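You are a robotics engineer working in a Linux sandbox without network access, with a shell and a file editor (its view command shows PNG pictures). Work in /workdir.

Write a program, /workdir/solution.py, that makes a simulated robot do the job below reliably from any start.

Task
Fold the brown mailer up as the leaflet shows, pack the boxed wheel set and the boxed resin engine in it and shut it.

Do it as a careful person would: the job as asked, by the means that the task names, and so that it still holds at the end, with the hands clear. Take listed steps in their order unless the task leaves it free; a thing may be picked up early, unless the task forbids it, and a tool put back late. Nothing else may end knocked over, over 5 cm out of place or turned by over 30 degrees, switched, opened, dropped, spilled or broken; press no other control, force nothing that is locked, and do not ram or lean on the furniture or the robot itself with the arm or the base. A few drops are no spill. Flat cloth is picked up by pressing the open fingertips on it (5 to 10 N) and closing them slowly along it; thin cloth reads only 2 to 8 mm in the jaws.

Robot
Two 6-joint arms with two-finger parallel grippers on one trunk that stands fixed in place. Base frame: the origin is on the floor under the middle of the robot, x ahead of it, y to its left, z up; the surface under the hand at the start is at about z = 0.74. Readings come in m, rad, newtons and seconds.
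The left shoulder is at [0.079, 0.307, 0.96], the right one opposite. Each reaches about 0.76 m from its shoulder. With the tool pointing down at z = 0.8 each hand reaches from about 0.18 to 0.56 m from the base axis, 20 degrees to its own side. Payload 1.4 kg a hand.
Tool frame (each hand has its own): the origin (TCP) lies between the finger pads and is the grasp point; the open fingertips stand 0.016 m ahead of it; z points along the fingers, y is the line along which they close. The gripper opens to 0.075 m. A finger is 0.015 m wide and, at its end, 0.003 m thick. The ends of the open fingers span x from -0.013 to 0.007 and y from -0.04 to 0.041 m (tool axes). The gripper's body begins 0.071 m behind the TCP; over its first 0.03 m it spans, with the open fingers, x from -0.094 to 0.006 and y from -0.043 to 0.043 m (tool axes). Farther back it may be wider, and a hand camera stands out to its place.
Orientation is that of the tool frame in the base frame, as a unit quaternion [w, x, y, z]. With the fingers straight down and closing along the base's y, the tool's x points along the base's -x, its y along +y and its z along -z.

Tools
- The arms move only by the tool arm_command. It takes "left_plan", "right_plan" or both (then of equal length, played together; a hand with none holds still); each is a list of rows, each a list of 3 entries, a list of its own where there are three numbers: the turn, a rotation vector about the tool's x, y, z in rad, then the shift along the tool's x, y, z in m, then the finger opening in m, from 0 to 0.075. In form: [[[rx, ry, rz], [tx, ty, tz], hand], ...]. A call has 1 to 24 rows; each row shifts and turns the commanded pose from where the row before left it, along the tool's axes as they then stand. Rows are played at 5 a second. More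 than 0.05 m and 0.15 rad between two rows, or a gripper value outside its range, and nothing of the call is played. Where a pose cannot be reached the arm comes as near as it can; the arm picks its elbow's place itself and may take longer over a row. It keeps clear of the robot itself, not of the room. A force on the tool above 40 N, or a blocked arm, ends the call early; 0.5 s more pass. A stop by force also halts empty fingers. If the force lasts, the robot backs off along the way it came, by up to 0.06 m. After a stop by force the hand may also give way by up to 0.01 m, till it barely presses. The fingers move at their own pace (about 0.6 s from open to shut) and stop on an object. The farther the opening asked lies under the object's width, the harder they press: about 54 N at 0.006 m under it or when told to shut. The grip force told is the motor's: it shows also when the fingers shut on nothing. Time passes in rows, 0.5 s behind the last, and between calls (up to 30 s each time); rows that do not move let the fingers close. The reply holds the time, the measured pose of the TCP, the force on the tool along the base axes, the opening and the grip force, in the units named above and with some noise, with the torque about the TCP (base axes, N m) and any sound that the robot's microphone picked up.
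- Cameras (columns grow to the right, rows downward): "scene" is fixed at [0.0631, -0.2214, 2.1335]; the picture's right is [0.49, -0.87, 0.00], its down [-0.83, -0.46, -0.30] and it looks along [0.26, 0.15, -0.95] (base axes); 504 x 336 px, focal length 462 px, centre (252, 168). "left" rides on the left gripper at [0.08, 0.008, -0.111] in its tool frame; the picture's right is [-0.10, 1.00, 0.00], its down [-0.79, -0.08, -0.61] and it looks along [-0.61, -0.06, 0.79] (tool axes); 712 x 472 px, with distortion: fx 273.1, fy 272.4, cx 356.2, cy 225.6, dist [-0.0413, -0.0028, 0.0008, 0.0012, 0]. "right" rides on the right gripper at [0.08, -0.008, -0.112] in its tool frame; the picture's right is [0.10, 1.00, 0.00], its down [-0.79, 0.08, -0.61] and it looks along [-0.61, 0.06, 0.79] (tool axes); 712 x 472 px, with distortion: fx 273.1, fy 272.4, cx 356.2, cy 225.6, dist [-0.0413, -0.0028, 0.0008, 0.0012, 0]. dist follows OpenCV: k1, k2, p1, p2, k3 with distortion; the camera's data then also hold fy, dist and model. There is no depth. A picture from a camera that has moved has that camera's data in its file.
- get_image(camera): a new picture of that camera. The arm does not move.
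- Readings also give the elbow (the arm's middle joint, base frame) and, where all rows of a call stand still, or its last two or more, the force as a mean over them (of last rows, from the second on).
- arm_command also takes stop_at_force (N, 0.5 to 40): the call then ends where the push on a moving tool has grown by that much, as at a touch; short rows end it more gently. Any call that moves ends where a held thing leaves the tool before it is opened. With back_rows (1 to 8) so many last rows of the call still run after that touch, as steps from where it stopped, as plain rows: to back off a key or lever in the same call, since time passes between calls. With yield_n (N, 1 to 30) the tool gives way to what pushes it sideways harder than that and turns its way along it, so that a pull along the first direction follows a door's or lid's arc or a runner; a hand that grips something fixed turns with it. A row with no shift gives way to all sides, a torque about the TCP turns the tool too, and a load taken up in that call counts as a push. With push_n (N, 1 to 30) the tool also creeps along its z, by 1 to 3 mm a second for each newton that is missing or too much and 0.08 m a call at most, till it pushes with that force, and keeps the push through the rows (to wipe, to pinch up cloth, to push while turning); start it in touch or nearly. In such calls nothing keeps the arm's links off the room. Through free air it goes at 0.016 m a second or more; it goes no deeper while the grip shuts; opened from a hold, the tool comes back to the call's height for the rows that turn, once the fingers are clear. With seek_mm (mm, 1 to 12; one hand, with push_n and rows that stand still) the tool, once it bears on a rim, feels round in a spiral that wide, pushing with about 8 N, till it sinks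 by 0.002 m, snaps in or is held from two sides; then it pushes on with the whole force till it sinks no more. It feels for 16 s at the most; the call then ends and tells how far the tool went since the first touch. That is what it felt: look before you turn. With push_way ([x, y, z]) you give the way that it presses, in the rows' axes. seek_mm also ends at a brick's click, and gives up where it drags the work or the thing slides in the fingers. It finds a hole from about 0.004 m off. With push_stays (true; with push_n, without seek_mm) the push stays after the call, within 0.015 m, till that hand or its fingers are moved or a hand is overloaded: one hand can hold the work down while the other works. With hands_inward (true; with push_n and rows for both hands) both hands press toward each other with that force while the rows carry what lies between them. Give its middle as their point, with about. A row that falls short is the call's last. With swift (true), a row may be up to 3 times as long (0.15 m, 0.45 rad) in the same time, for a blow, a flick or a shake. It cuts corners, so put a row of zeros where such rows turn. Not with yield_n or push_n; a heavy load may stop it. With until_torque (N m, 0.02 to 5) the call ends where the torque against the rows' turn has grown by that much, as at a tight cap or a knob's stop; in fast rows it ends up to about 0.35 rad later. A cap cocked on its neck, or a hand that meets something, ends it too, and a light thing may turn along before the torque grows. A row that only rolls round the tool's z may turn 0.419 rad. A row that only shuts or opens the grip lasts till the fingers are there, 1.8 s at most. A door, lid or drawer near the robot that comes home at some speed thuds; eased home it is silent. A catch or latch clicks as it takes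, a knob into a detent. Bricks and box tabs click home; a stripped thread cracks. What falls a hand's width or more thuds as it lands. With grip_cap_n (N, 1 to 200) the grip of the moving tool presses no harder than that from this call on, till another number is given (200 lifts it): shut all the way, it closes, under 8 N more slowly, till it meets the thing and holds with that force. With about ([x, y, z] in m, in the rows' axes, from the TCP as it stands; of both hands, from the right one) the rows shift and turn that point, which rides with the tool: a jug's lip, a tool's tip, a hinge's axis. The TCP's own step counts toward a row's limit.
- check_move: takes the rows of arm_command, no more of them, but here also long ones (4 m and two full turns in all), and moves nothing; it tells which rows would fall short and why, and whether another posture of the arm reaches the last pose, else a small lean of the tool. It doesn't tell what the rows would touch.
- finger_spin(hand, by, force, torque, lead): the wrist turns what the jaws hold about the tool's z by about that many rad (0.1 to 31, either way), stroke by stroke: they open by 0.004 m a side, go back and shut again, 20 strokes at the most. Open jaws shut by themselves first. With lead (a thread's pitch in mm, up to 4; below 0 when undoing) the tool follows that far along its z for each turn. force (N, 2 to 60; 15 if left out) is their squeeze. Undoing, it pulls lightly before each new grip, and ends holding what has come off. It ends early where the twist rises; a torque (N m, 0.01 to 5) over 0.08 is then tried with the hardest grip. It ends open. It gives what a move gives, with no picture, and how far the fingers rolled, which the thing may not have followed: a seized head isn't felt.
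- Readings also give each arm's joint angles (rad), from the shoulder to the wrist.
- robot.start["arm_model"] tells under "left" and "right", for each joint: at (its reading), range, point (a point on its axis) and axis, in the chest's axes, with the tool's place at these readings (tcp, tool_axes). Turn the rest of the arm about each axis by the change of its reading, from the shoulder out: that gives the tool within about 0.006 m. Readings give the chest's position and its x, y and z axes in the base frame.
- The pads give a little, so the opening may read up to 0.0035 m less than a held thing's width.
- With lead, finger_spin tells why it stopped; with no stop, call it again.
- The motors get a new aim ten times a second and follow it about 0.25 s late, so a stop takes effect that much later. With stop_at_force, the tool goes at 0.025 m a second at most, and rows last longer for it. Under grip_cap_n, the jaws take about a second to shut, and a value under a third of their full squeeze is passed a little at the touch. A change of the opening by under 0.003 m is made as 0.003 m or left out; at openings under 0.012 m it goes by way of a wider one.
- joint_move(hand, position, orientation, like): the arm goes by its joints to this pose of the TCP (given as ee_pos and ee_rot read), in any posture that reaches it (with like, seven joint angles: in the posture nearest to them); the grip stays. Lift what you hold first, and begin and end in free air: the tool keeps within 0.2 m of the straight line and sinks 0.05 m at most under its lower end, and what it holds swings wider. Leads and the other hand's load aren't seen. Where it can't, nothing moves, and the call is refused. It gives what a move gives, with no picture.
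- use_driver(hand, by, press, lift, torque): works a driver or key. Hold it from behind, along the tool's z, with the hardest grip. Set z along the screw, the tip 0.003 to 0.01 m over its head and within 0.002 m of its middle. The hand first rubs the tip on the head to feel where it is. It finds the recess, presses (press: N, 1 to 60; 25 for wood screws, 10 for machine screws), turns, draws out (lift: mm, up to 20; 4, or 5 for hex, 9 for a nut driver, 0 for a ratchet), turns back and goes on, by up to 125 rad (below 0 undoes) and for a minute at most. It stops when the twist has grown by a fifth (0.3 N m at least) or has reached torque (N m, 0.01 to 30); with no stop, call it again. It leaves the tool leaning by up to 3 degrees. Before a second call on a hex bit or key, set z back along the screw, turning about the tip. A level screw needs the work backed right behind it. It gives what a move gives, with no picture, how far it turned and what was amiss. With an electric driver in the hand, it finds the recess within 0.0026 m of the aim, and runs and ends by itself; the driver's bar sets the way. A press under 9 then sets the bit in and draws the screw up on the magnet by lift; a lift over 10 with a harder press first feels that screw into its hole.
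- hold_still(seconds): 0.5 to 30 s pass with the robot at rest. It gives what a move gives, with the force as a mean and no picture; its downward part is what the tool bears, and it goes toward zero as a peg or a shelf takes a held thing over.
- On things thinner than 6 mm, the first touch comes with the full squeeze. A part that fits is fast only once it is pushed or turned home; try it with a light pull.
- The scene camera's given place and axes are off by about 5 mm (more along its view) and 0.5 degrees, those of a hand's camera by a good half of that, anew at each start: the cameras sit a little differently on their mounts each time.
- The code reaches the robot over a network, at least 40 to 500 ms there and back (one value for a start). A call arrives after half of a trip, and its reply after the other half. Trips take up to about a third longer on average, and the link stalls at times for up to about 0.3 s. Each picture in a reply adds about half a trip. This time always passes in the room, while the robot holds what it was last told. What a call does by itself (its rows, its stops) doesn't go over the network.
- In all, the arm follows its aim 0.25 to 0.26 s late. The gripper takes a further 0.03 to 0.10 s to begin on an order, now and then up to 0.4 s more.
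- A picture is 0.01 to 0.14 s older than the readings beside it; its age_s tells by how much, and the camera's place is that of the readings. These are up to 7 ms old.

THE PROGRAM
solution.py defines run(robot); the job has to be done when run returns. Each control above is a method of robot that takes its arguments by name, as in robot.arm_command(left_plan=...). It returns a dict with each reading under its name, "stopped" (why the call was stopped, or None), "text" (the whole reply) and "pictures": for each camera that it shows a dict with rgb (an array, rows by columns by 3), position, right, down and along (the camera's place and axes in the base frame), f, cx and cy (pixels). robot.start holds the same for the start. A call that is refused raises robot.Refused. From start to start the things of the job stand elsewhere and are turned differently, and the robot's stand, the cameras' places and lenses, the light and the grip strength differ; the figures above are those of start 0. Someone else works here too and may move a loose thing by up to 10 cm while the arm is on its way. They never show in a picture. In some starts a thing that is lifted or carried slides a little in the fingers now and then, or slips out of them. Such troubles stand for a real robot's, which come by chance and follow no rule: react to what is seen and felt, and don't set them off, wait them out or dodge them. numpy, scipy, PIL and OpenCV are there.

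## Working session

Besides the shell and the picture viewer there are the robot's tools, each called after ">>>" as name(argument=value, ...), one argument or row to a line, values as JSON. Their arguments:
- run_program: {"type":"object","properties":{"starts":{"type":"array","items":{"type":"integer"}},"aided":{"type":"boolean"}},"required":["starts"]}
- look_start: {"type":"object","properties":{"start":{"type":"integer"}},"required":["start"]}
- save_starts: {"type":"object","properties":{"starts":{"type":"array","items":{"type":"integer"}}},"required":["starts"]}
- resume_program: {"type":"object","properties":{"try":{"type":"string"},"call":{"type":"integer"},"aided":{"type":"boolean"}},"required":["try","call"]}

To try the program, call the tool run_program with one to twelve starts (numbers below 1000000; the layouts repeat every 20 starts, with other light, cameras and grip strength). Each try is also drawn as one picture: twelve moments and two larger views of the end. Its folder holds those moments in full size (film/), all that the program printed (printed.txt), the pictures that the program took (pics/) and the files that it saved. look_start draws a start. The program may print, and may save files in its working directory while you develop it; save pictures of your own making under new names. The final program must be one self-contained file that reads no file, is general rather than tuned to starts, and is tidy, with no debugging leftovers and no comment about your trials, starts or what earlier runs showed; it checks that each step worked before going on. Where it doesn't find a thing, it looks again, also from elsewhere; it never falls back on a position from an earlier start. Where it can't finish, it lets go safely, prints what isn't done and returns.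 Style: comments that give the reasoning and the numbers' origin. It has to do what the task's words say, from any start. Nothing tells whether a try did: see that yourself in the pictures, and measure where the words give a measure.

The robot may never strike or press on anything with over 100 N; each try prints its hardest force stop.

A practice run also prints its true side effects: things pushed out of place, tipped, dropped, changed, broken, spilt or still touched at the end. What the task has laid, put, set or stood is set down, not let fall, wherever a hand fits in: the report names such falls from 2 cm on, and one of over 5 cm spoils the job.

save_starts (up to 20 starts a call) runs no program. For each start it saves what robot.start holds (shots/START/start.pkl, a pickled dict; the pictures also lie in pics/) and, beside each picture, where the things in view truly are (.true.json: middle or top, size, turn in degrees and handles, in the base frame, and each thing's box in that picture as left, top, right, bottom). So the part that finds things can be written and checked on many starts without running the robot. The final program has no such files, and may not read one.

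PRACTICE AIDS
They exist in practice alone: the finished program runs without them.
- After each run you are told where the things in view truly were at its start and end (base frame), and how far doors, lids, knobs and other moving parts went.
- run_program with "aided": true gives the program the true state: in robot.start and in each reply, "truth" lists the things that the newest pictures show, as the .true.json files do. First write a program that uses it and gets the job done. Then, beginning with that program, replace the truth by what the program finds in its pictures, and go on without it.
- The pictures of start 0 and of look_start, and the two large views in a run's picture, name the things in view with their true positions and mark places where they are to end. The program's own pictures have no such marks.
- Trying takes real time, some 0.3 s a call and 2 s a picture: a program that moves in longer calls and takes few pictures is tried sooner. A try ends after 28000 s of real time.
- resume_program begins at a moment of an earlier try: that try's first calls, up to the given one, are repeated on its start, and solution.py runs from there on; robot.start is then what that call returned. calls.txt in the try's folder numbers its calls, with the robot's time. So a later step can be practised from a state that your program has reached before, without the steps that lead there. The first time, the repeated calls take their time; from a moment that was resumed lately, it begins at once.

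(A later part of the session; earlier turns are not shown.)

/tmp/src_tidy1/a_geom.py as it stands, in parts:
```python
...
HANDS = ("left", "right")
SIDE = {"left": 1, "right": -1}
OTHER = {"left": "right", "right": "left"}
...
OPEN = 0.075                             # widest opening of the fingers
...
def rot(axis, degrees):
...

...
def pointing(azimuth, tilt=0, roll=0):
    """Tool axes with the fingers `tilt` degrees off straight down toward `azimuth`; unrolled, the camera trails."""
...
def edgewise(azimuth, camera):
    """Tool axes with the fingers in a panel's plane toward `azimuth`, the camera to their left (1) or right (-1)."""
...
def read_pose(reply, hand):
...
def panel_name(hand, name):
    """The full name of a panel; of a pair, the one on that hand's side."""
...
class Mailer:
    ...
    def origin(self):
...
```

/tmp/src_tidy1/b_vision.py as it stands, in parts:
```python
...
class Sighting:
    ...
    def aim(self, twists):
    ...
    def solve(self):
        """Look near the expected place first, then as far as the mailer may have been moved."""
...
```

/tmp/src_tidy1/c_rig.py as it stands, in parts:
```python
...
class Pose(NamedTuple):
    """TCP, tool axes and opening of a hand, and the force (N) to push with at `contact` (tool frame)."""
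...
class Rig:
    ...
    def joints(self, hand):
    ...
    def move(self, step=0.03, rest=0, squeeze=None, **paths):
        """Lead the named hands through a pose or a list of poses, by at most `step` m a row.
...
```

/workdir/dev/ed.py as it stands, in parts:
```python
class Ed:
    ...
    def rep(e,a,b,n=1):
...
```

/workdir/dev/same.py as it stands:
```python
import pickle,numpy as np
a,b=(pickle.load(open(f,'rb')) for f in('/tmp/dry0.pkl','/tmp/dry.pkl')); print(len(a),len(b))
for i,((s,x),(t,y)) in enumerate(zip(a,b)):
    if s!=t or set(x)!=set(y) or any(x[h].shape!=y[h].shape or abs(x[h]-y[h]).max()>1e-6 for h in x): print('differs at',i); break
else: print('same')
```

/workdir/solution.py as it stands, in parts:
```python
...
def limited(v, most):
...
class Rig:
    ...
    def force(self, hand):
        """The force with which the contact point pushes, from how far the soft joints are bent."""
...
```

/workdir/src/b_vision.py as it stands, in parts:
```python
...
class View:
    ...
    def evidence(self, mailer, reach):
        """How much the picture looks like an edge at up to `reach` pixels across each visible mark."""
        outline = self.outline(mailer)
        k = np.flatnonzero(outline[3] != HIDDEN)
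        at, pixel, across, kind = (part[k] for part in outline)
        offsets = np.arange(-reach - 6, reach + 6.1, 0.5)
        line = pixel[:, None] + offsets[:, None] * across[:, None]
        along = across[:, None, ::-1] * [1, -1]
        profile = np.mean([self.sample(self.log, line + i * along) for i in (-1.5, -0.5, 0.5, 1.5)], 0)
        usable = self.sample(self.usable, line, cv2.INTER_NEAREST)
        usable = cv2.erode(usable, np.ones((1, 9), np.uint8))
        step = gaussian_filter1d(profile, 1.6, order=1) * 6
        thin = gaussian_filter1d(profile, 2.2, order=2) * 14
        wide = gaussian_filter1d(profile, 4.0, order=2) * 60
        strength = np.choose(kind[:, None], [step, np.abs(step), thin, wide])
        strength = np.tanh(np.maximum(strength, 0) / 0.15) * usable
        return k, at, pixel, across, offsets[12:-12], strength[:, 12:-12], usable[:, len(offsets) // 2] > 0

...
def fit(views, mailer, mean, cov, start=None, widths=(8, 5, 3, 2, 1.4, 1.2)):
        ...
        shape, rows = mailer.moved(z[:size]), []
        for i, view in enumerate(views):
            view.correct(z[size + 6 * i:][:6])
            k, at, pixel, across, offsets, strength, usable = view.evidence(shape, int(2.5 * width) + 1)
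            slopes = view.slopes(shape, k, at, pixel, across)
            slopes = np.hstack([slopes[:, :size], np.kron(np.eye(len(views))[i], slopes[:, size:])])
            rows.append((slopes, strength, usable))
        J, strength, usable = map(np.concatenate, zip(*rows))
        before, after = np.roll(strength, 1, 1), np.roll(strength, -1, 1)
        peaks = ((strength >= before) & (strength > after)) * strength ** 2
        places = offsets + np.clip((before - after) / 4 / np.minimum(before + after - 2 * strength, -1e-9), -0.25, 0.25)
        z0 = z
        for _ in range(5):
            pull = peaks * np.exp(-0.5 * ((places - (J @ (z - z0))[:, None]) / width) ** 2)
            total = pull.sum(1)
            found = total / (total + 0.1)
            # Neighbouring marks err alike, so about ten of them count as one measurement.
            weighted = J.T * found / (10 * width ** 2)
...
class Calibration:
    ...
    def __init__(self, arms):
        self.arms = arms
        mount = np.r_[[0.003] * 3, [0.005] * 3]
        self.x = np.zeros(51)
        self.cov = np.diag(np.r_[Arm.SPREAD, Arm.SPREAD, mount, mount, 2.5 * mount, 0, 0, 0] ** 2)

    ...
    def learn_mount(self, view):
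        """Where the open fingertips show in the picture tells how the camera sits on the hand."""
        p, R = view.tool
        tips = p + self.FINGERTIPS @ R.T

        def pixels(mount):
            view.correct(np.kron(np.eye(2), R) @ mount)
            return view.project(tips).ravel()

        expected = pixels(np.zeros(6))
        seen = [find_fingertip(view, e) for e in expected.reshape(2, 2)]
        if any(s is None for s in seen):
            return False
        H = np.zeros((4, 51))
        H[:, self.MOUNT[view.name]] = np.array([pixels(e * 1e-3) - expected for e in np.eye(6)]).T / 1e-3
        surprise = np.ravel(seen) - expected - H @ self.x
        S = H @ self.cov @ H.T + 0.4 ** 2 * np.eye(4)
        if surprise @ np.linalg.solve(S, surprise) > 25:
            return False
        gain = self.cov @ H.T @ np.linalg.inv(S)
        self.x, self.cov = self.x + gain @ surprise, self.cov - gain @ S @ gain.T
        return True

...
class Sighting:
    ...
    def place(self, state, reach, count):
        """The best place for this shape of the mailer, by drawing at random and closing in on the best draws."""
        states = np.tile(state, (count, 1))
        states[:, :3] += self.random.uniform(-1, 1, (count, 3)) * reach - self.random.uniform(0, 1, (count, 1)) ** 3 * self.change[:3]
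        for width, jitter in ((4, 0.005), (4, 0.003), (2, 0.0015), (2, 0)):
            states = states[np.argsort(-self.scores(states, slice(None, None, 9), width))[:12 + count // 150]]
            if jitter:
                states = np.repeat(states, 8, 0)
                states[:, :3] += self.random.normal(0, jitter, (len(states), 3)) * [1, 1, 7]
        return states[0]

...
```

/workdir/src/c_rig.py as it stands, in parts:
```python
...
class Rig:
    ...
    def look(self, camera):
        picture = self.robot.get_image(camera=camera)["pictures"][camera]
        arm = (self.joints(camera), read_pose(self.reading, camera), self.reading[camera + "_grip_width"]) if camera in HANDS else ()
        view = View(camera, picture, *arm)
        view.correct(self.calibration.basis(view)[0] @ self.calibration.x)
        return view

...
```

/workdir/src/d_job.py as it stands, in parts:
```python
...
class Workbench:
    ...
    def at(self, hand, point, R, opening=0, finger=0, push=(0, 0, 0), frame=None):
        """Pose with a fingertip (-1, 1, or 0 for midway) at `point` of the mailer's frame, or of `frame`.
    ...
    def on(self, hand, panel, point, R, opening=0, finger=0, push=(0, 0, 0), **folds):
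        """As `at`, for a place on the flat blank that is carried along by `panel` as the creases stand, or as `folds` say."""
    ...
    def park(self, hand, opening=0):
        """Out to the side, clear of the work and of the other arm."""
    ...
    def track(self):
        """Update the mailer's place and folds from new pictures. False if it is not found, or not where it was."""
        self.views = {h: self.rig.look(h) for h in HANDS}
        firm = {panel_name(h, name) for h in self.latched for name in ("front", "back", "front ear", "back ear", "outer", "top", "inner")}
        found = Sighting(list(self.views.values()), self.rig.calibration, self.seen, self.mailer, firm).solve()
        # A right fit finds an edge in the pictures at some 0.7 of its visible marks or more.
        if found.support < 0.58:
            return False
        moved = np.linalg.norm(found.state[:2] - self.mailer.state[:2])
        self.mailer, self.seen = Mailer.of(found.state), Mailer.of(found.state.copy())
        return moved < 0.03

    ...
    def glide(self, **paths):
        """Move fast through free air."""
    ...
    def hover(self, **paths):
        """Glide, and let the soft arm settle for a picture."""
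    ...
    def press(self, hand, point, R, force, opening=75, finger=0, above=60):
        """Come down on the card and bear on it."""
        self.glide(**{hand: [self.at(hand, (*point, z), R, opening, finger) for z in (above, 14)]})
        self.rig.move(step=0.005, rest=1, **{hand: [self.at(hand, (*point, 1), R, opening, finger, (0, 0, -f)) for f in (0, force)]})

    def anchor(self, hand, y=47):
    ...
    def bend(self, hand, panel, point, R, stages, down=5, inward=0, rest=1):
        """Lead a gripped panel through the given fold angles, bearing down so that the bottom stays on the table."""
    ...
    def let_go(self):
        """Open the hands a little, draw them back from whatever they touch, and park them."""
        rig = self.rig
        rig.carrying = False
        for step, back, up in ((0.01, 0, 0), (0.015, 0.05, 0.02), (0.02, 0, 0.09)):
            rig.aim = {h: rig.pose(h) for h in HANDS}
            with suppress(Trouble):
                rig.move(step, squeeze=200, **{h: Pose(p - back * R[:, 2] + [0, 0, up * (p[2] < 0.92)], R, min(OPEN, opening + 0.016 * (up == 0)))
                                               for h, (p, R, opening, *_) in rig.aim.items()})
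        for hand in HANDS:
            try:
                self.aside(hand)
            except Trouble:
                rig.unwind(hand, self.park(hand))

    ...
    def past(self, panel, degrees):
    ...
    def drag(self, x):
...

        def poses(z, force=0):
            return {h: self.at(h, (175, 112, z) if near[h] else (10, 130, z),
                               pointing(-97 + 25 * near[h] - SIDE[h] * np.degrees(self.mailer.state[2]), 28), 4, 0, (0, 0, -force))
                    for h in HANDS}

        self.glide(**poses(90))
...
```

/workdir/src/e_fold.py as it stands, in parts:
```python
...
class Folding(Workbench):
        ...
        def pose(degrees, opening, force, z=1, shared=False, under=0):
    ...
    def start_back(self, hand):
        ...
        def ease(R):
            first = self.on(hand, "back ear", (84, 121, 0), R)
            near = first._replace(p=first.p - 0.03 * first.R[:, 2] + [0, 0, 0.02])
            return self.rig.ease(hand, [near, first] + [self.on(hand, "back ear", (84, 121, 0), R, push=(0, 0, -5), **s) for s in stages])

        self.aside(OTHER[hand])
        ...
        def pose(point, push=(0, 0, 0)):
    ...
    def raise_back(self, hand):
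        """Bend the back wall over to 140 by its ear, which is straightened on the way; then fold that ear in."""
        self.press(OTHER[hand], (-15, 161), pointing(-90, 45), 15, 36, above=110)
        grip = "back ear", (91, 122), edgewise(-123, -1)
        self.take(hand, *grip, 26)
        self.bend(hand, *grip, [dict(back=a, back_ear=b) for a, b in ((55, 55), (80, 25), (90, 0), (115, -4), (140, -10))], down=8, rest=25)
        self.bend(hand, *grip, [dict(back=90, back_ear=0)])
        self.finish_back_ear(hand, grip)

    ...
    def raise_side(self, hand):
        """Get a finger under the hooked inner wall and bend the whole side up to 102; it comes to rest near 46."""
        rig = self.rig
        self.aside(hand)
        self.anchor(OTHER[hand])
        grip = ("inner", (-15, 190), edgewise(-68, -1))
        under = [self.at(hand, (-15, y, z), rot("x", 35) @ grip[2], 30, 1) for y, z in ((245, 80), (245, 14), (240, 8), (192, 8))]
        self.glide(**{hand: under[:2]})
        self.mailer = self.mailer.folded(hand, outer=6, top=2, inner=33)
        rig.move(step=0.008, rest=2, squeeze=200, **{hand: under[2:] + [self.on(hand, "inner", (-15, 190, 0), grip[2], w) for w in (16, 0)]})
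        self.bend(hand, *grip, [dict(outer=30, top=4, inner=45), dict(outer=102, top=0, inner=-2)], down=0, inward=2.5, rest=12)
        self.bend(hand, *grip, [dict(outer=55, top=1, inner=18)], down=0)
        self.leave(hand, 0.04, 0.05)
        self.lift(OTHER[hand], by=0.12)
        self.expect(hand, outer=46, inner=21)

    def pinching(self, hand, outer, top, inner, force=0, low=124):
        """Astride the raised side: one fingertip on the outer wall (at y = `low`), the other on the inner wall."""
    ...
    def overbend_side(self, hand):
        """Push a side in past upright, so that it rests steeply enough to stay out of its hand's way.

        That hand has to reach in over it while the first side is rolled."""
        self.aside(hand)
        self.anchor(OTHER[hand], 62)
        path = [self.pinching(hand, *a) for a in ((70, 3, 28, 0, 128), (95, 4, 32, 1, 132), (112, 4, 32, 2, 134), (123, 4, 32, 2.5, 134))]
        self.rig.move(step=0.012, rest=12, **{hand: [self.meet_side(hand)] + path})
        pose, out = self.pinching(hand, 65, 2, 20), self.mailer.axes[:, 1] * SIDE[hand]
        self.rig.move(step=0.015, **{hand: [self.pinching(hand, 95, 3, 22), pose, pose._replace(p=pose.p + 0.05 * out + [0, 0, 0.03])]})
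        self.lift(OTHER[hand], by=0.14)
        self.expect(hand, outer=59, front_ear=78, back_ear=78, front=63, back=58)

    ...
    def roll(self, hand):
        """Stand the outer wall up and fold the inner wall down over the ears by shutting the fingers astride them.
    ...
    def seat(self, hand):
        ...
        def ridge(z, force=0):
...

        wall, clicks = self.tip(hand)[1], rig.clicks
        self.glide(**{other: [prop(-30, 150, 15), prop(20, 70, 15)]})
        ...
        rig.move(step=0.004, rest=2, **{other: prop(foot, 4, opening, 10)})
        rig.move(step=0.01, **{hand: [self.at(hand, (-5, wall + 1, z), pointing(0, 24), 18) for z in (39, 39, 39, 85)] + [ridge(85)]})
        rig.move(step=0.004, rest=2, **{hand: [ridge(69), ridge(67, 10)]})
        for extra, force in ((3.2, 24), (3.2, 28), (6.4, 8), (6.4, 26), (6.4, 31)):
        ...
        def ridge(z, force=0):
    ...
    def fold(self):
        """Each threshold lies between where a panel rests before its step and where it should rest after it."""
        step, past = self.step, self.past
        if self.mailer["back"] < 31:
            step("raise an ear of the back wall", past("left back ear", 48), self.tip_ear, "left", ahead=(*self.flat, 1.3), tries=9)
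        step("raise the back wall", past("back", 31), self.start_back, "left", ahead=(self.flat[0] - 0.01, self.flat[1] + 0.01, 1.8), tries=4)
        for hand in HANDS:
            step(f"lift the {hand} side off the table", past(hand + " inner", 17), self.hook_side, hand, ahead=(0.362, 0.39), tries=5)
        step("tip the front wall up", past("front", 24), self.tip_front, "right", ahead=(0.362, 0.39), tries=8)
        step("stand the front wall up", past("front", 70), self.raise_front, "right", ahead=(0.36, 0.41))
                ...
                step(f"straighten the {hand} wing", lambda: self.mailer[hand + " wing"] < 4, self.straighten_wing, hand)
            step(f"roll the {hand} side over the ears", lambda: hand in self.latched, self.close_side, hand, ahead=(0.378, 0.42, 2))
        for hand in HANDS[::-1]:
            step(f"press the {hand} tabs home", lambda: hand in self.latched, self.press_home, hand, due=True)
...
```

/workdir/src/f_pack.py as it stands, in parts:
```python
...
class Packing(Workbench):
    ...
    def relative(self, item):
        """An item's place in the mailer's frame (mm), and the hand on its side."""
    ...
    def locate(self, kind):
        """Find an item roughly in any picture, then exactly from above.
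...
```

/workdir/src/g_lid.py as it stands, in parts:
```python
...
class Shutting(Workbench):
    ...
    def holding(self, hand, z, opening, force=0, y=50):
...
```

```bash
cd /workdir && cat src/f_pack.py src/g_lid.py src/h_run.py
```

```text
# --------------------------------------------------------------------------- the items

class Packing(Workbench):
    """Clearing the two items out of the way, and later putting them into the box."""

    def glimpses(self, hand):
        """The last pictures, then new ones from more and more places, starting on that hand's side."""
        yield list(self.views.values())
        for x, y in ((0.46, 0.32), (0.33, 0.42)):
            for h in (hand, OTHER[hand]):
                self.hover(**{h: Pose(np.array([x, SIDE[h] * y, 0.91]), pointing(0, 30), 0)})
                yield [self.rig.look(h)]
            yield [self.rig.look("scene")]
        self.survey()
        yield list(self.views.values())

    def relative(self, item):
        """An item's place in the mailer's frame (mm), and the hand on its side."""
        x, y, _ = (item.origin - self.mailer.origin) @ self.mailer.axes / MM
        return x, y, "left" if y > 0 else "right"

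    def inside(self, item):
        x, y, _ = self.relative(item)
        return bool(self.latched) and abs(x) < HALF_X and abs(y) < HALF_Y

    def locate(self, kind):
        """Find an item roughly in any picture, then exactly from above.

        Seen from near, its paint fills over 0.6 of its outline; far off or partly hidden, a third of that will do."""
        for views in self.glimpses(HANDS[ITEMS.index(kind)]):
            item, share = max((find_item(view, kind, self.mailer) for view in views), key=lambda found: found[1])
            if share > 0.2 and not self.inside(item):
                hand = self.relative(item)[2]
                self.hover(**{hand: self.at(hand, (-15, 0, 110), pointing(0, 35 if item.origin[0] > 0.54 else 25), frame=item._replace(yaw=0))})
                item, share = find_item(self.rig.look(hand), kind, self.mailer)
            if share > 0.3:
                self.item = item
                return item
        raise Failure(f"could not find the {kind.name}")

    def confirm(self, hand, item):
        """Look once more just before touching an item, since it may have been moved meanwhile."""
        now, share = find_item(self.rig.look(hand), item, self.mailer)
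        if share < 0.3 or np.linalg.norm(now.origin - item.origin) > 0.012:
            raise Trouble(f"the {item.name} is no longer there")
        return now._replace(yaw=now.yaw + np.pi * round((item.yaw - now.yaw) / np.pi))

    def room(self, point):
        """Distance on the table from a point to the mailer as seen from above."""
        return np.linalg.norm((self.mailer.marks()[0] - point)[:, :2], axis=1).min()

    def slide(self):
        """Bear on the item and slide it to a free place beside the work, where a hand can take it whichever way it lies."""
        rig, item = self.rig, self.item
        hand = self.relative(item)[2]
        places = [np.array([x, SIDE[hand] * 0.345, TABLE]) for x in np.arange(0.45, 0.54, 0.01)]
        goal = max(places, key=lambda place: min(self.room(place), 0.08))
        corner = np.array([item.origin[0], *goal[1:]])

        def pose(place, z, force=0):
            return self.at(hand, (0, 0, z), pointing(0, tilt), 20, 0, (0, 0, -force), item._replace(origin=place, yaw=0))

        # The farther off the item lies, the more the hand has to slant to reach it.
        for tilt in range(20, 51, 5):
            if rig.ease(hand, [pose(place, z) for place in (item.origin, corner) for z in (20, 80)]) > 20:
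                break
        top = item.size[2] - 2
        self.hover(**{hand: [pose(item.origin, z) for z in (90, top + 14)]})
        item = self.confirm(hand, item)
        rig.move(step=0.005, rest=1, **{hand: [pose(item.origin, top, force) for force in (0, 5)]})
        for place in (corner, goal):
            self.shove(**{hand: pose(place, top, 5)})
        self.lift(hand, by=0.08)

    def make_room(self):
        """The hands work up to 0.27 m to either side, so the items have to lie farther out."""
        for kind in ITEMS:
            self.step(f"move the {kind.name} out of the way", lambda: abs(self.locate(kind).origin[1]) > 0.315, self.slide, tries=5)

    def gripping(self, hand, item, z, opening):
        """Astride an item, the fingertips a little short of its middle, since the pads widen toward the far side."""
        return self.at(hand, (-10, 0, z), pointing(0, 22), opening, frame=item)

    def fetch(self):
        """Take the item by its long sides, with 12 N as it is a light carton, and stow it.

        One that lies out of reach or too near the box is first slid to a better place."""
        rig, item = self.rig, self.item
        _, y, hand = self.relative(item)

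        def ease(way):
            return rig.ease(hand, [self.gripping(hand, way, z, 75) for z in (4, 60)])

        item = max(item, item._replace(yaw=item.yaw + np.pi), key=ease)
        if ease(item) < 15 or abs(y) < 280:
            return self.slide()
        self.hover(**{hand: [self.gripping(hand, item, z, 75) for z in (110, 35)]})
        item = self.confirm(hand, item)
        rig.move(step=0.008, rest=1, **{hand: self.gripping(hand, item, 4, 75)})
        rig.move(step=0.015, rest=7, squeeze=12, **{hand: self.gripping(hand, item, 4, 0)})
        if abs(rig.pose(hand).opening / MM - item.size[1]) > 5:
            raise Trouble(f"the fingers missed the {item.name}")
        try:
            self.stow(hand, item)
        except (Trouble, Failure):
            if rig.carrying and rig.pose(hand).opening > 0.03:
                # It is still in the hand: put it back rather than let it fall.
                rig.carrying, rig.aim[hand] = False, rig.pose(hand)._replace(opening=0)
                high = rig.aim[hand]._replace(p=np.append(rig.aim[hand].p[:2], TABLE + 0.11))
                self.glide(**{hand: [high] + [self.gripping(hand, item, z, 0) for z in (95, 18, 4)]})
            raise

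    def stow(self, hand, item):
        """Carry the item low over the table, lift it only to cross the wall, and set it down in its half of the box."""
        rig = self.rig

        def over(x, y, z, opening=0):
            return self.at(hand, (x, y, z), pointing(0, 22), opening)

        rig.carrying = True
        self.glide(**{hand: [self.gripping(hand, item, 18, 0), over(0, 280, 18), over(-25, 190, 18)]})
        self.survey(OTHER[hand])
        self.glide(**{hand: [over(-25, 165, 18), over(-25, 150, 88), over(-20, 34, 88), over(-8, 34, 78)]})
        # The item may have slid in the fingers; the box is only 2 cm longer inside than the longer one.
        held, share = find_item(rig.look(hand), item, self.mailer, 74)
        x = -8 - np.clip(self.relative(held)[0] - 2, -15, 15) if share > 0.4 else -8
        rig.move(step=0.01, **{hand: [over(x, 34, 78), over(x, 34, 12)]})
        # From here the bottom takes the item over, which the robot may report as a lost thing.
        rig.carrying = False
        rig.move(step=0.004, rest=1, **{hand: over(x, 34, 4)})
        rig.move(step=0.015, rest=3, **{hand: over(x, 34, 4, item.size[1] + 8)})
        rig.move(step=0.015, squeeze=200, **{hand: over(x, 34, 110, item.size[1] + 8)})

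    def pack(self):
        for kind in ITEMS:
            self.step(f"pack the {kind.name}", lambda: self.inside(self.locate(kind)), self.fetch, tries=8)


# --------------------------------------------------------------------------- the leaflet's steps 6 and 7

class Shutting(Workbench):
    """Folding the lid's wings and tuck flap in, and tucking the lid into the box."""

    def holding(self, hand, z, opening, force=0, y=50):
        return self.at(hand, (-57, y, z), pointing(-90, 54), opening, 0, (0, 0, -force))

    def hold_box(self, hand):
        """Grip the front wall and bear down; the hand leans far out, so that the lid's flap clears it."""
        self.glide(**{hand: [self.holding(hand, 100, 25, y=170), self.holding(hand, 88, 25)], OTHER[hand]: self.park(OTHER[hand])})
        self.rig.move(step=0.01, squeeze=200, rest=2, **{hand: [self.holding(hand, 51, opening) for opening in (25, 0)]})
        self.check_grip(hand)
        self.rig.move(step=0.01, **{hand: self.holding(hand, 51, 0, 9)})

    def free_box(self, hand):
        self.rig.move(step=0.015, **{hand: [self.holding(hand, *a) for a in ((51, 0), (51, 25), (51, 25), (85, 25))]})
        self.glide(**{hand: self.holding(hand, 100, 25, y=170)})

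    def crease_wing(self, hand):
        """Bend a wing in to 113, which is as far as the fingers fit between it and the lid; it rests near 63."""
        self.hold_box(OTHER[hand])
        grip = "wing", (185, 121), edgewise(-135, -1)
        self.take(hand, *grip, 40)
        self.bend(hand, *grip, [dict(wing=113, lid=-3)], down=0, rest=12)
        self.bend(hand, *grip, [dict(wing=65)], down=0)
        self.leave(hand, 0.045, 0.03)
        self.aside(hand)
        self.free_box(OTHER[hand])

    def crease_flap(self, hand):
        """Bend the flap in, with the lid leaning back so that the wrist need not turn as far; it rests near 52."""
        self.hold_box(OTHER[hand])
        grip = "flap", (262, 30), edgewise(-140, -1)
        self.take(hand, *grip, 40, rise=0)
        self.bend(hand, *grip, [dict(lid=-10, flap=50), dict(lid=-22, flap=102)], down=0, rest=12)
        self.bend(hand, *grip, [dict(lid=-5, flap=57)], down=0)
        self.leave(hand, 0.045, 0.03)
        self.aside(hand)
        self.free_box(OTHER[hand])
        self.expect(hand, lid=-2, flap=52)

    def astride(self, hand, point, tilt, opening, finger, force=0):
        """Fingers closing along x, with the one nearer to the robot (-1) or the farther one (1) at `point`."""
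        R = pointing(0, tilt, -90)
        return self.at(hand, point, R, opening, finger * np.sign(R[0, 1]), (0, 0, -force))

    def pinch_flap(self, hand):
        """With the far finger behind the lid, sweep the flap down with the near one and squeeze it to about 155."""
        def pose(x, z, opening, tilt=15, y=5):
            return self.astride(hand, (x, y, z), tilt, opening, -1)

        self.glide(**{hand: [pose(40, 225, 70, 28, 200), pose(42, 222, 70, 28)], OTHER[hand]: self.park(OTHER[hand])})
        path = [pose(*a) for a in ((42, 198, 70, 25), (20, 188, 70, 20), (1, 170, 70), (-1, 150, 64), (6, 133, 56), (19, 131, 22), (26, 133, 15))]
        self.rig.move(step=0.007, rest=12, **{hand: path})
        self.expect(hand, lid=3, flap=87)
        self.rig.move(step=0.01, **{hand: [pose(6, 135, 60), pose(-8, 165, 70), pose(-8, 200, 70, 25)]})
        self.glide(**{hand: pose(-8, 200, 70, 25, 220)})

    def pinch_wing(self, hand):
        """From the side, with one finger behind the lid, sweep the wing round with the other and squeeze it flat."""
        self.hold_box(OTHER[hand])
        R = rot("y", 90 - self.mailer["back"] - self.mailer["lid"]) @ pointing(-90, 71)
        path = [self.at(hand, self.place(hand, "lid", (163, y, ahead)), R, opening, -np.sign(R[0, 1]))
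                for ahead, y, opening in ((50, 190, 60), (34, 125, 60), (36, 83, 58), (33, 64, 54), (27, 56, 44), (9, 55, 11), (36, 170, 58))]
        self.glide(**{hand: path[:2]})
        self.rig.move(step=0.007, rest=12, **{hand: path[2:6]})
        self.expect(hand, wing=91)
        self.rig.move(step=0.01, **{hand: [path[4], path[2]]})
        self.glide(**{hand: path[6]})
        self.free_box(OTHER[hand])

    def lower_lid(self, hand):
        """Lay the slanting side of the shut fingers on the lid's fold and bear down; a level push would tip the light box.

        The wings enter the box on the way. Bent to nearly 60, the lid comes to rest near 32."""
        def pose(lid, force=0, up=0, y=0):
            tip = self.place(hand, "lid", (230, y, -1.4), lid=lid) + [22, 0, up - 12]
            return self.at(hand, tip, pointing(0, 40, -90), push=(0, 0, -force))

        now = self.mailer["lid"]
        self.glide(**{hand: [pose(now, 0, 45, y) for y in (200, 0)], OTHER[hand]: self.park(OTHER[hand])})
        self.rig.move(step=0.006, rest=6, **{hand: [pose(now)] + [pose(lid, 2) for lid in np.linspace(now, 64, 6)]})
        self.rig.move(step=0.012, **{hand: [pose(50, 1), pose(36), pose(30, 0, 55)]})
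        self.expect(hand, lid=32)

    def tuck(self, hand):
        """Pinch the flap toward the lid, lead it in behind the front wall, and press the lid home.

        The flap's edge comes down to the rim with the lid at 60, and passes inside it only if the flap is bent past 105. So
        it is pinched to 122 with the lid at 55. The fingertips lie equally far from the fold and the hand turns with the
        lid, whose spring keeps the wedge from slipping out of the fingers."""
        rig = self.rig
        rest, flap = self.mailer["lid"], self.mailer["flap"]

        def wedge(lid, flap, wider=0, least=0, up=0, y=0):
            """The wrist needs a tilt of at `least` so much higher up; the far finger then lies nearer to the fold."""
            near = self.place(hand, "flap", (272, y, -1.4), lid=lid, flap=flap)
            ahead, _, higher = self.place(hand, "lid", (186, y, -1.4), lid=lid) - near
            tilt = max(least, np.degrees(np.arctan2(higher, ahead)))
            normal, across = (rot("y", -angle)[:, 0] for angle in (lid, tilt))
            opening = min(75, normal @ [ahead, 0, higher] / (normal @ across) + wider)
            pose = self.astride(hand, near + [0, 0, up], tilt, opening, -1, np.clip((lid - rest) / 10, 0, 3))
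            return pose._replace(contact=pose.contact * [1, 0, 1])

        def on_lid(lid, tilt, opening, force=0):
            return self.astride(hand, self.place(hand, "lid", (190, 0, -1.4), lid=lid), tilt, opening, 1, force)

        self.glide(**{hand: [wedge(rest, flap, 30, 18, 45, y) for y in (200, 0)], OTHER[hand]: self.park(OTHER[hand])})
        lid = max(55, rest + 3)
        rig.move(step=0.006, rest=2, **{hand: [wedge(rest, flap, 14, 10), wedge(rest + 3, flap + 2, 3, 6),
                                               wedge((rest + lid) / 2 + 2, flap + 2, 3, 2), wedge(lid, flap + 3, 1)]})
        rig.move(step=0.003, rest=2, **{hand: [wedge(lid, 100), wedge(lid, 112), wedge(lid, 122)]})
        rig.move(step=0.005, **{hand: [wedge(62, 122), wedge(69, 120)]})
        self.expect(hand, lid=70, flap=117)
        self.survey(OTHER[hand])
        # The hand hides much of the flap, so a third doubt is put to the test: with its flap outside, the lid springs open.
        if (self.mailer["flap"] < 96 or self.mailer["lid"] < 63) and self.doubts < 2:
            self.doubts += 1
            self.expect(hand, lid=41, flap=flap)
            raise Trouble("the flap has missed the box")
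        rig.sweep(8, 0.006, **{hand: [on_lid(*a) for a in ((73, 12, 47), (76, 10, 66), (83, 10, 66), (90, 10, 66))]})
        rig.move(step=0.005, rest=10, **{hand: on_lid(90, 10, 66, 16)})
        self.expect(hand, lid=90, flap=90)
        self.lift(hand, by=0.1)

    def shut(self):
        """Wings and flap have to rest near 90 to enter the box: each is first creased, then squeezed flat."""
        step, past, ahead = self.step, self.past, (0.36, 0.425, 2)
        for hand in HANDS:
            step(f"crease the {hand} wing of the lid", past(hand + " wing", 48), self.crease_wing, hand, ahead=ahead)
        step("crease the tuck flap", past("flap", 42), self.crease_flap, "right", ahead=ahead)
        step("fold the tuck flap in", past("flap", 72), self.pinch_flap, "right", ahead=ahead, due=True)
        for hand in HANDS[::-1]:
            step(f"fold the {hand} wing in", past(hand + " wing", 87), self.pinch_wing, hand, ahead=ahead, due=True)
        step("lower the lid", past("lid", 23), self.lower_lid, "left", ahead=ahead)
        step("shut the lid", past("lid", 86), self.tuck, "left", tries=5)
        self.aside(*HANDS)


# --------------------------------------------------------------------------- the whole job

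class Job(Folding, Packing, Shutting):
    def prepare(self):
        """Choose where the flat blank is worked on, and clear the items away from there.

        The leaflet stands just beyond the blank, so the flap's edge (0.284 m from the middle) goes hardly farther out
        than the blank reaches now; within that, the span is the one in which the ear and the back wall can be reached."""
        far = self.mailer.marks()[0][:, 0].max()
        middle = np.clip(far - 0.277, 0.283, 0.345)
        self.flat = middle - 0.012, middle + 0.012
        self.survey()
        self.make_room()
        self.survey()


def run(robot):
    job = Job(robot)
    stages = [(job.calibrate, "find the mailer"), (job.prepare, "make room"), (job.fold, "fold the mailer up"),
              (job.pack, "pack the wheel set and the resin engine"), (job.shut, "shut the mailer")]
    for i, (stage, _) in enumerate(stages):
        try:
            stage()
        except (Failure, Trouble, robot.Refused) as reason:
            with suppress(robot.Refused):
                job.let_go()
            print(f"Stopped: {reason}. Not done: {', '.join(what for _, what in stages[i:])}.")
            return
    print("The mailer is folded, packed and shut.")
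```

```bash
cd /workdir && cp -r src /tmp/src_tidy1b && cat > /tmp/wrap.py <<'EOF'
exec(open('/workdir/dev/ed.py').read())
with Ed('b_') as e:
    e.rep('''        states[:, :3] += self.random.uniform(-1, 1, (count, 3)) * reach - self.random.uniform(0, 1, (count, 1)) ** 3 * self.change[:3]
''', '''        states[:, :3] += self.random.uniform(-1, 1, (count, 3)) * reach
        # A mailer that was slid may have come only part of the way.
        states[:, :3] -= self.random.uniform(0, 1, (count, 1)) ** 3 * self.change[:3]
''')
    e.rep('''        step = gaussian_filter1d(profile, 1.6, order=1) * 6
''', '''        # One filter for each kind of edge, scaled so that each gives about the contrast; 15 % counts as a clear edge.
        step = gaussian_filter1d(profile, 1.6, order=1) * 6
''')
    e.rep('''        before, after = np.roll(strength, 1, 1), np.roll(strength, -1, 1)
''', '''        # Each peak of the evidence pulls at its mark, the less the farther off it lies; `width` narrows round by round.
        before, after = np.roll(strength, 1, 1), np.roll(strength, -1, 1)
''')
    e.rep('''        mount = np.r_[[0.003] * 3, [0.005] * 3]
''', '''        mount = np.r_[[0.003] * 3, [0.005] * 3]   # a hand's camera sits about 3 mm and 0.3 degrees off, the scene's more
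''')
    e.rep('''        if surprise @ np.linalg.solve(S, surprise) > 25:
''', '''        if surprise @ np.linalg.solve(S, surprise) > 25:   # five sigma: those were not the fingertips
''')
with Ed('c_') as e:
    e.rep('''        picture = self.robot.get_image(camera=camera)["pictures"][camera]
        arm = (self.joints(camera), read_pose(self.reading, camera), self.reading[camera + "_grip_width"]) if camera in HANDS else ()
''', '''        picture, arm = self.robot.get_image(camera=camera)["pictures"][camera], ()
        if camera in HANDS:
            arm = self.joints(camera), read_pose(self.reading, camera), self.reading[camera + "_grip_width"]
''')
    e.rep('''                    shift, angle = map(float, re.search(r"by (\\S+) m and (\\S+) rad", short.get(h, "by 0 m and 0 rad")).groups())
''', '''                    why = short.get(h, "by 0 m and 0 rad")
                    shift, angle = map(float, re.search(r"by (\\S+) m and (\\S+) rad", why).groups())
''')
with Ed('d_') as e:
    e.rep('''        firm = {panel_name(h, name) for h in self.latched for name in ("front", "back", "front ear", "back ear", "outer", "top", "inner")}
''', '''        firm = {panel_name(h, name) for h in self.latched
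                for name in ("front", "back", "front ear", "back ear", "outer", "top", "inner")}
''')
    e.rep('''        self.rig.move(step=0.005, rest=1, **{hand: [self.at(hand, (*point, 1), R, opening, finger, (0, 0, -f)) for f in (0, force)]})
''', '''        path = [self.at(hand, (*point, 1), R, opening, finger, (0, 0, -f)) for f in (0, force)]
        self.rig.move(step=0.005, rest=1, **{hand: path})
''')
    e.rep('''        for step, back, up in ((0.01, 0, 0), (0.015, 0.05, 0.02), (0.02, 0, 0.09)):
            rig.aim = {h: rig.pose(h) for h in HANDS}
            with suppress(Trouble):
                rig.move(step, squeeze=200, **{h: Pose(p - back * R[:, 2] + [0, 0, up * (p[2] < 0.92)], R, min(OPEN, opening + 0.016 * (up == 0)))
                                               for h, (p, R, opening, *_) in rig.aim.items()})
''', '''        for step, wider, back, up in ((0.01, 0.016, 0, 0), (0.015, 0, 0.05, 0.02), (0.02, 0, 0, 0.09)):
            rig.aim = {h: rig.pose(h) for h in HANDS}
            goals = {h: Pose(p - back * R[:, 2] + [0, 0, up * (p[2] < 0.92)], R, min(OPEN, opening + wider))
                     for h, (p, R, opening, *_) in rig.aim.items()}
            with suppress(Trouble):
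                rig.move(step, squeeze=200, **goals)
''')
    e.rep('''        def poses(z, force=0):
            return {h: self.at(h, (175, 112, z) if near[h] else (10, 130, z),
                               pointing(-97 + 25 * near[h] - SIDE[h] * np.degrees(self.mailer.state[2]), 28), 4, 0, (0, 0, -force))
                    for h in HANDS}
''', '''        def poses(z, force=0):
            yaw = np.degrees(self.mailer.state[2])
            return {h: self.at(h, (175, 112, z) if near[h] else (10, 130, z), pointing(-97 + 25 * near[h] - SIDE[h] * yaw, 28),
                               4, 0, (0, 0, -force)) for h in HANDS}
''')
with Ed('e_') as e:
    e.rep('''            return self.rig.ease(hand, [near, first] + [self.on(hand, "back ear", (84, 121, 0), R, push=(0, 0, -5), **s) for s in stages])
''', '''            later = [self.on(hand, "back ear", (84, 121, 0), R, push=(0, 0, -5), **folds) for folds in stages]
            return self.rig.ease(hand, [near, first] + later)
''')
    e.rep('''        self.bend(hand, *grip, [dict(back=a, back_ear=b) for a, b in ((55, 55), (80, 25), (90, 0), (115, -4), (140, -10))], down=8, rest=25)
''', '''        stages = [dict(back=a, back_ear=b) for a, b in ((55, 55), (80, 25), (90, 0), (115, -4), (140, -10))]
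        self.bend(hand, *grip, stages, down=8, rest=25)
''')
    e.rep('''        grip = ("inner", (-15, 190), edgewise(-68, -1))
        under = [self.at(hand, (-15, y, z), rot("x", 35) @ grip[2], 30, 1) for y, z in ((245, 80), (245, 14), (240, 8), (192, 8))]
''', '''        R = edgewise(-68, -1)
        grip = "inner", (-15, 190), R
        under = [self.at(hand, (-15, y, z), rot("x", 35) @ R, 30, 1) for y, z in ((245, 80), (245, 14), (240, 8), (192, 8))]
''')
    e.rep('''        rig.move(step=0.008, rest=2, squeeze=200, **{hand: under[2:] + [self.on(hand, "inner", (-15, 190, 0), grip[2], w) for w in (16, 0)]})
''', '''        closing = [self.on(hand, "inner", (-15, 190, 0), R, opening) for opening in (16, 0)]
        rig.move(step=0.008, rest=2, squeeze=200, **{hand: under[2:] + closing})
''')
    e.rep('''        path = [self.pinching(hand, *a) for a in ((70, 3, 28, 0, 128), (95, 4, 32, 1, 132), (112, 4, 32, 2, 134), (123, 4, 32, 2.5, 134))]
''', '''        path = [self.pinching(hand, *stage) for stage in
                ((70, 3, 28, 0, 128), (95, 4, 32, 1, 132), (112, 4, 32, 2, 134), (123, 4, 32, 2.5, 134))]
''')
    e.rep('''        self.rig.move(step=0.015, **{hand: [self.pinching(hand, 95, 3, 22), pose, pose._replace(p=pose.p + 0.05 * out + [0, 0, 0.03])]})
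''', '''        clear = pose._replace(p=pose.p + 0.05 * out + [0, 0, 0.03])
        self.rig.move(step=0.015, **{hand: [self.pinching(hand, 95, 3, 22), pose, clear]})
''')
    e.rep('''        rig.move(step=0.01, **{hand: [self.at(hand, (-5, wall + 1, z), pointing(0, 24), 18) for z in (39, 39, 39, 85)] + [ridge(85)]})
''', '''        release = [self.at(hand, (-5, wall + 1, z), pointing(0, 24), 18) for z in (39, 39, 39, 85)]
        rig.move(step=0.01, **{hand: release + [ridge(85)]})
''')
    e.rep('''        step, past = self.step, self.past
        if self.mailer["back"] < 31:
            step("raise an ear of the back wall", past("left back ear", 48), self.tip_ear, "left", ahead=(*self.flat, 1.3), tries=9)
        step("raise the back wall", past("back", 31), self.start_back, "left", ahead=(self.flat[0] - 0.01, self.flat[1] + 0.01, 1.8), tries=4)
        for hand in HANDS:
            step(f"lift the {hand} side off the table", past(hand + " inner", 17), self.hook_side, hand, ahead=(0.362, 0.39), tries=5)
''', '''        step, past, (near, far) = self.step, self.past, self.flat
        if self.mailer["back"] < 31:
            step("raise a back ear", past("left back ear", 48), self.tip_ear, "left", ahead=(near, far, 1.3), tries=9)
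        step("raise the back wall", past("back", 31), self.start_back, "left", ahead=(near - 0.01, far + 0.01, 1.8))
        for hand in HANDS:
            step(f"tip the {hand} side up", past(hand + " inner", 17), self.hook_side, hand, ahead=(0.362, 0.39), tries=5)
''')
    e.rep('''            step(f"roll the {hand} side over the ears", lambda: hand in self.latched, self.close_side, hand, ahead=(0.378, 0.42, 2))
''', '''            step(f"roll the {hand} side in", lambda: hand in self.latched, self.close_side, hand, ahead=(0.378, 0.42, 2))
''')
with Ed('f_') as e:
    e.rep('''                hand = self.relative(item)[2]
                self.hover(**{hand: self.at(hand, (-15, 0, 110), pointing(0, 35 if item.origin[0] > 0.54 else 25), frame=item._replace(yaw=0))})
''', '''                hand, R = self.relative(item)[2], pointing(0, 35 if item.origin[0] > 0.54 else 25)
                self.hover(**{hand: self.at(hand, (-15, 0, 110), R, frame=item._replace(yaw=0))})
''')
with Ed('g_') as e:
    e.rep('''        self.glide(**{hand: [self.holding(hand, 100, 25, y=170), self.holding(hand, 88, 25)], OTHER[hand]: self.park(OTHER[hand])})
''', '''        way = [self.holding(hand, 100, 25, y=170), self.holding(hand, 88, 25)]
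        self.glide(**{hand: way, OTHER[hand]: self.park(OTHER[hand])})
''')
    e.rep('''        path = [pose(*a) for a in ((42, 198, 70, 25), (20, 188, 70, 20), (1, 170, 70), (-1, 150, 64), (6, 133, 56), (19, 131, 22), (26, 133, 15))]
''', '''        path = [pose(*stage) for stage in ((42, 198, 70, 25), (20, 188, 70, 20), (1, 170, 70), (-1, 150, 64), (6, 133, 56),
                                           (19, 131, 22), (26, 133, 15))]
''')
    e.rep('''                for ahead, y, opening in ((50, 190, 60), (34, 125, 60), (36, 83, 58), (33, 64, 54), (27, 56, 44), (9, 55, 11), (36, 170, 58))]
''', '''                for ahead, y, opening in ((50, 190, 60), (34, 125, 60), (36, 83, 58), (33, 64, 54), (27, 56, 44), (9, 55, 11),
                                          (36, 170, 58))]
''')
EOF
python3 /tmp/wrap.py && awk 'length>128 {print FILENAME": "FNR": "length}' src/*.py; python3 dev/mk.py x1 097_start76 cal && python3 dev/dry.py | grep "dry ok"; python3 dev/same.py
```

```text
src/c_rig.py: 143: 129
src/f_pack.py: 78: 132
/workdir/runs/097_start76 37
dry ok, 1081 s
396 396
same
```

```bash
cd /workdir && sed -n 143p src/c_rig.py; sed -n 78p src/f_pack.py; cat > /tmp/wrap2.py <<'EOF'
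exec(open('/workdir/dev/ed.py').read())
with Ed('f_') as e:
    e.rep('''            self.step(f"move the {kind.name} out of the way", lambda: abs(self.locate(kind).origin[1]) > 0.315, self.slide, tries=5)
''', '''            self.step(f"move the {kind.name} aside", lambda: abs(self.locate(kind).origin[1]) > 0.315, self.slide, tries=5)
''')
EOF
python3 /tmp/wrap2.py; awk 'length>128 {print FILENAME": "FNR": "length}' src/*.py
```

```text
            self.move(step, **{h: goal._replace(push=goal.push + limited(self.force(h), most)) for h, goal in zip(paths, goals)})
            self.step(f"move the {kind.name} out of the way", lambda: abs(self.locate(kind).origin[1]) > 0.315, self.slide, tries=5)
src/c_rig.py: 143: 129
```

```bash
cd /workdir && cat > /tmp/wrap3.py <<'EOF'
exec(open('/workdir/dev/ed.py').read())
with Ed('c_') as e:
    e.rep('''            self.move(step, **{h: goal._replace(push=goal.push + limited(self.force(h), most)) for h, goal in zip(paths, goals)})
''', '''            loaded = {h: goal._replace(push=goal.push + limited(self.force(h), most)) for h, goal in zip(paths, goals)}
            self.move(step, **loaded)
''')
EOF
python3 /tmp/wrap3.py; python3 dev/mk.py x1 097_start76 cal && python3 dev/dry.py | grep "dry ok"; python3 dev/same.py
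cat src/*.py > solution.py && python3 -m py_compile solution.py && (python3 -m pyflakes solution.py 2>/dev/null; grep -n "open(\|pickle\|truth\|LOG\|print(" solution.py; wc -l solution.py); cp -r src /tmp/src_final1; cp solution.py /tmp/solution_final1.py
```

```text
/workdir/runs/097_start76 37
dry ok, 1081 s
396 396
same
1921:            print(f"Stopped: {reason}. Not done: {', '.join(what for _, what in stages[i:])}.")
1923:    print("The mailer is folded, packed and shut.")
1923 solution.py
```

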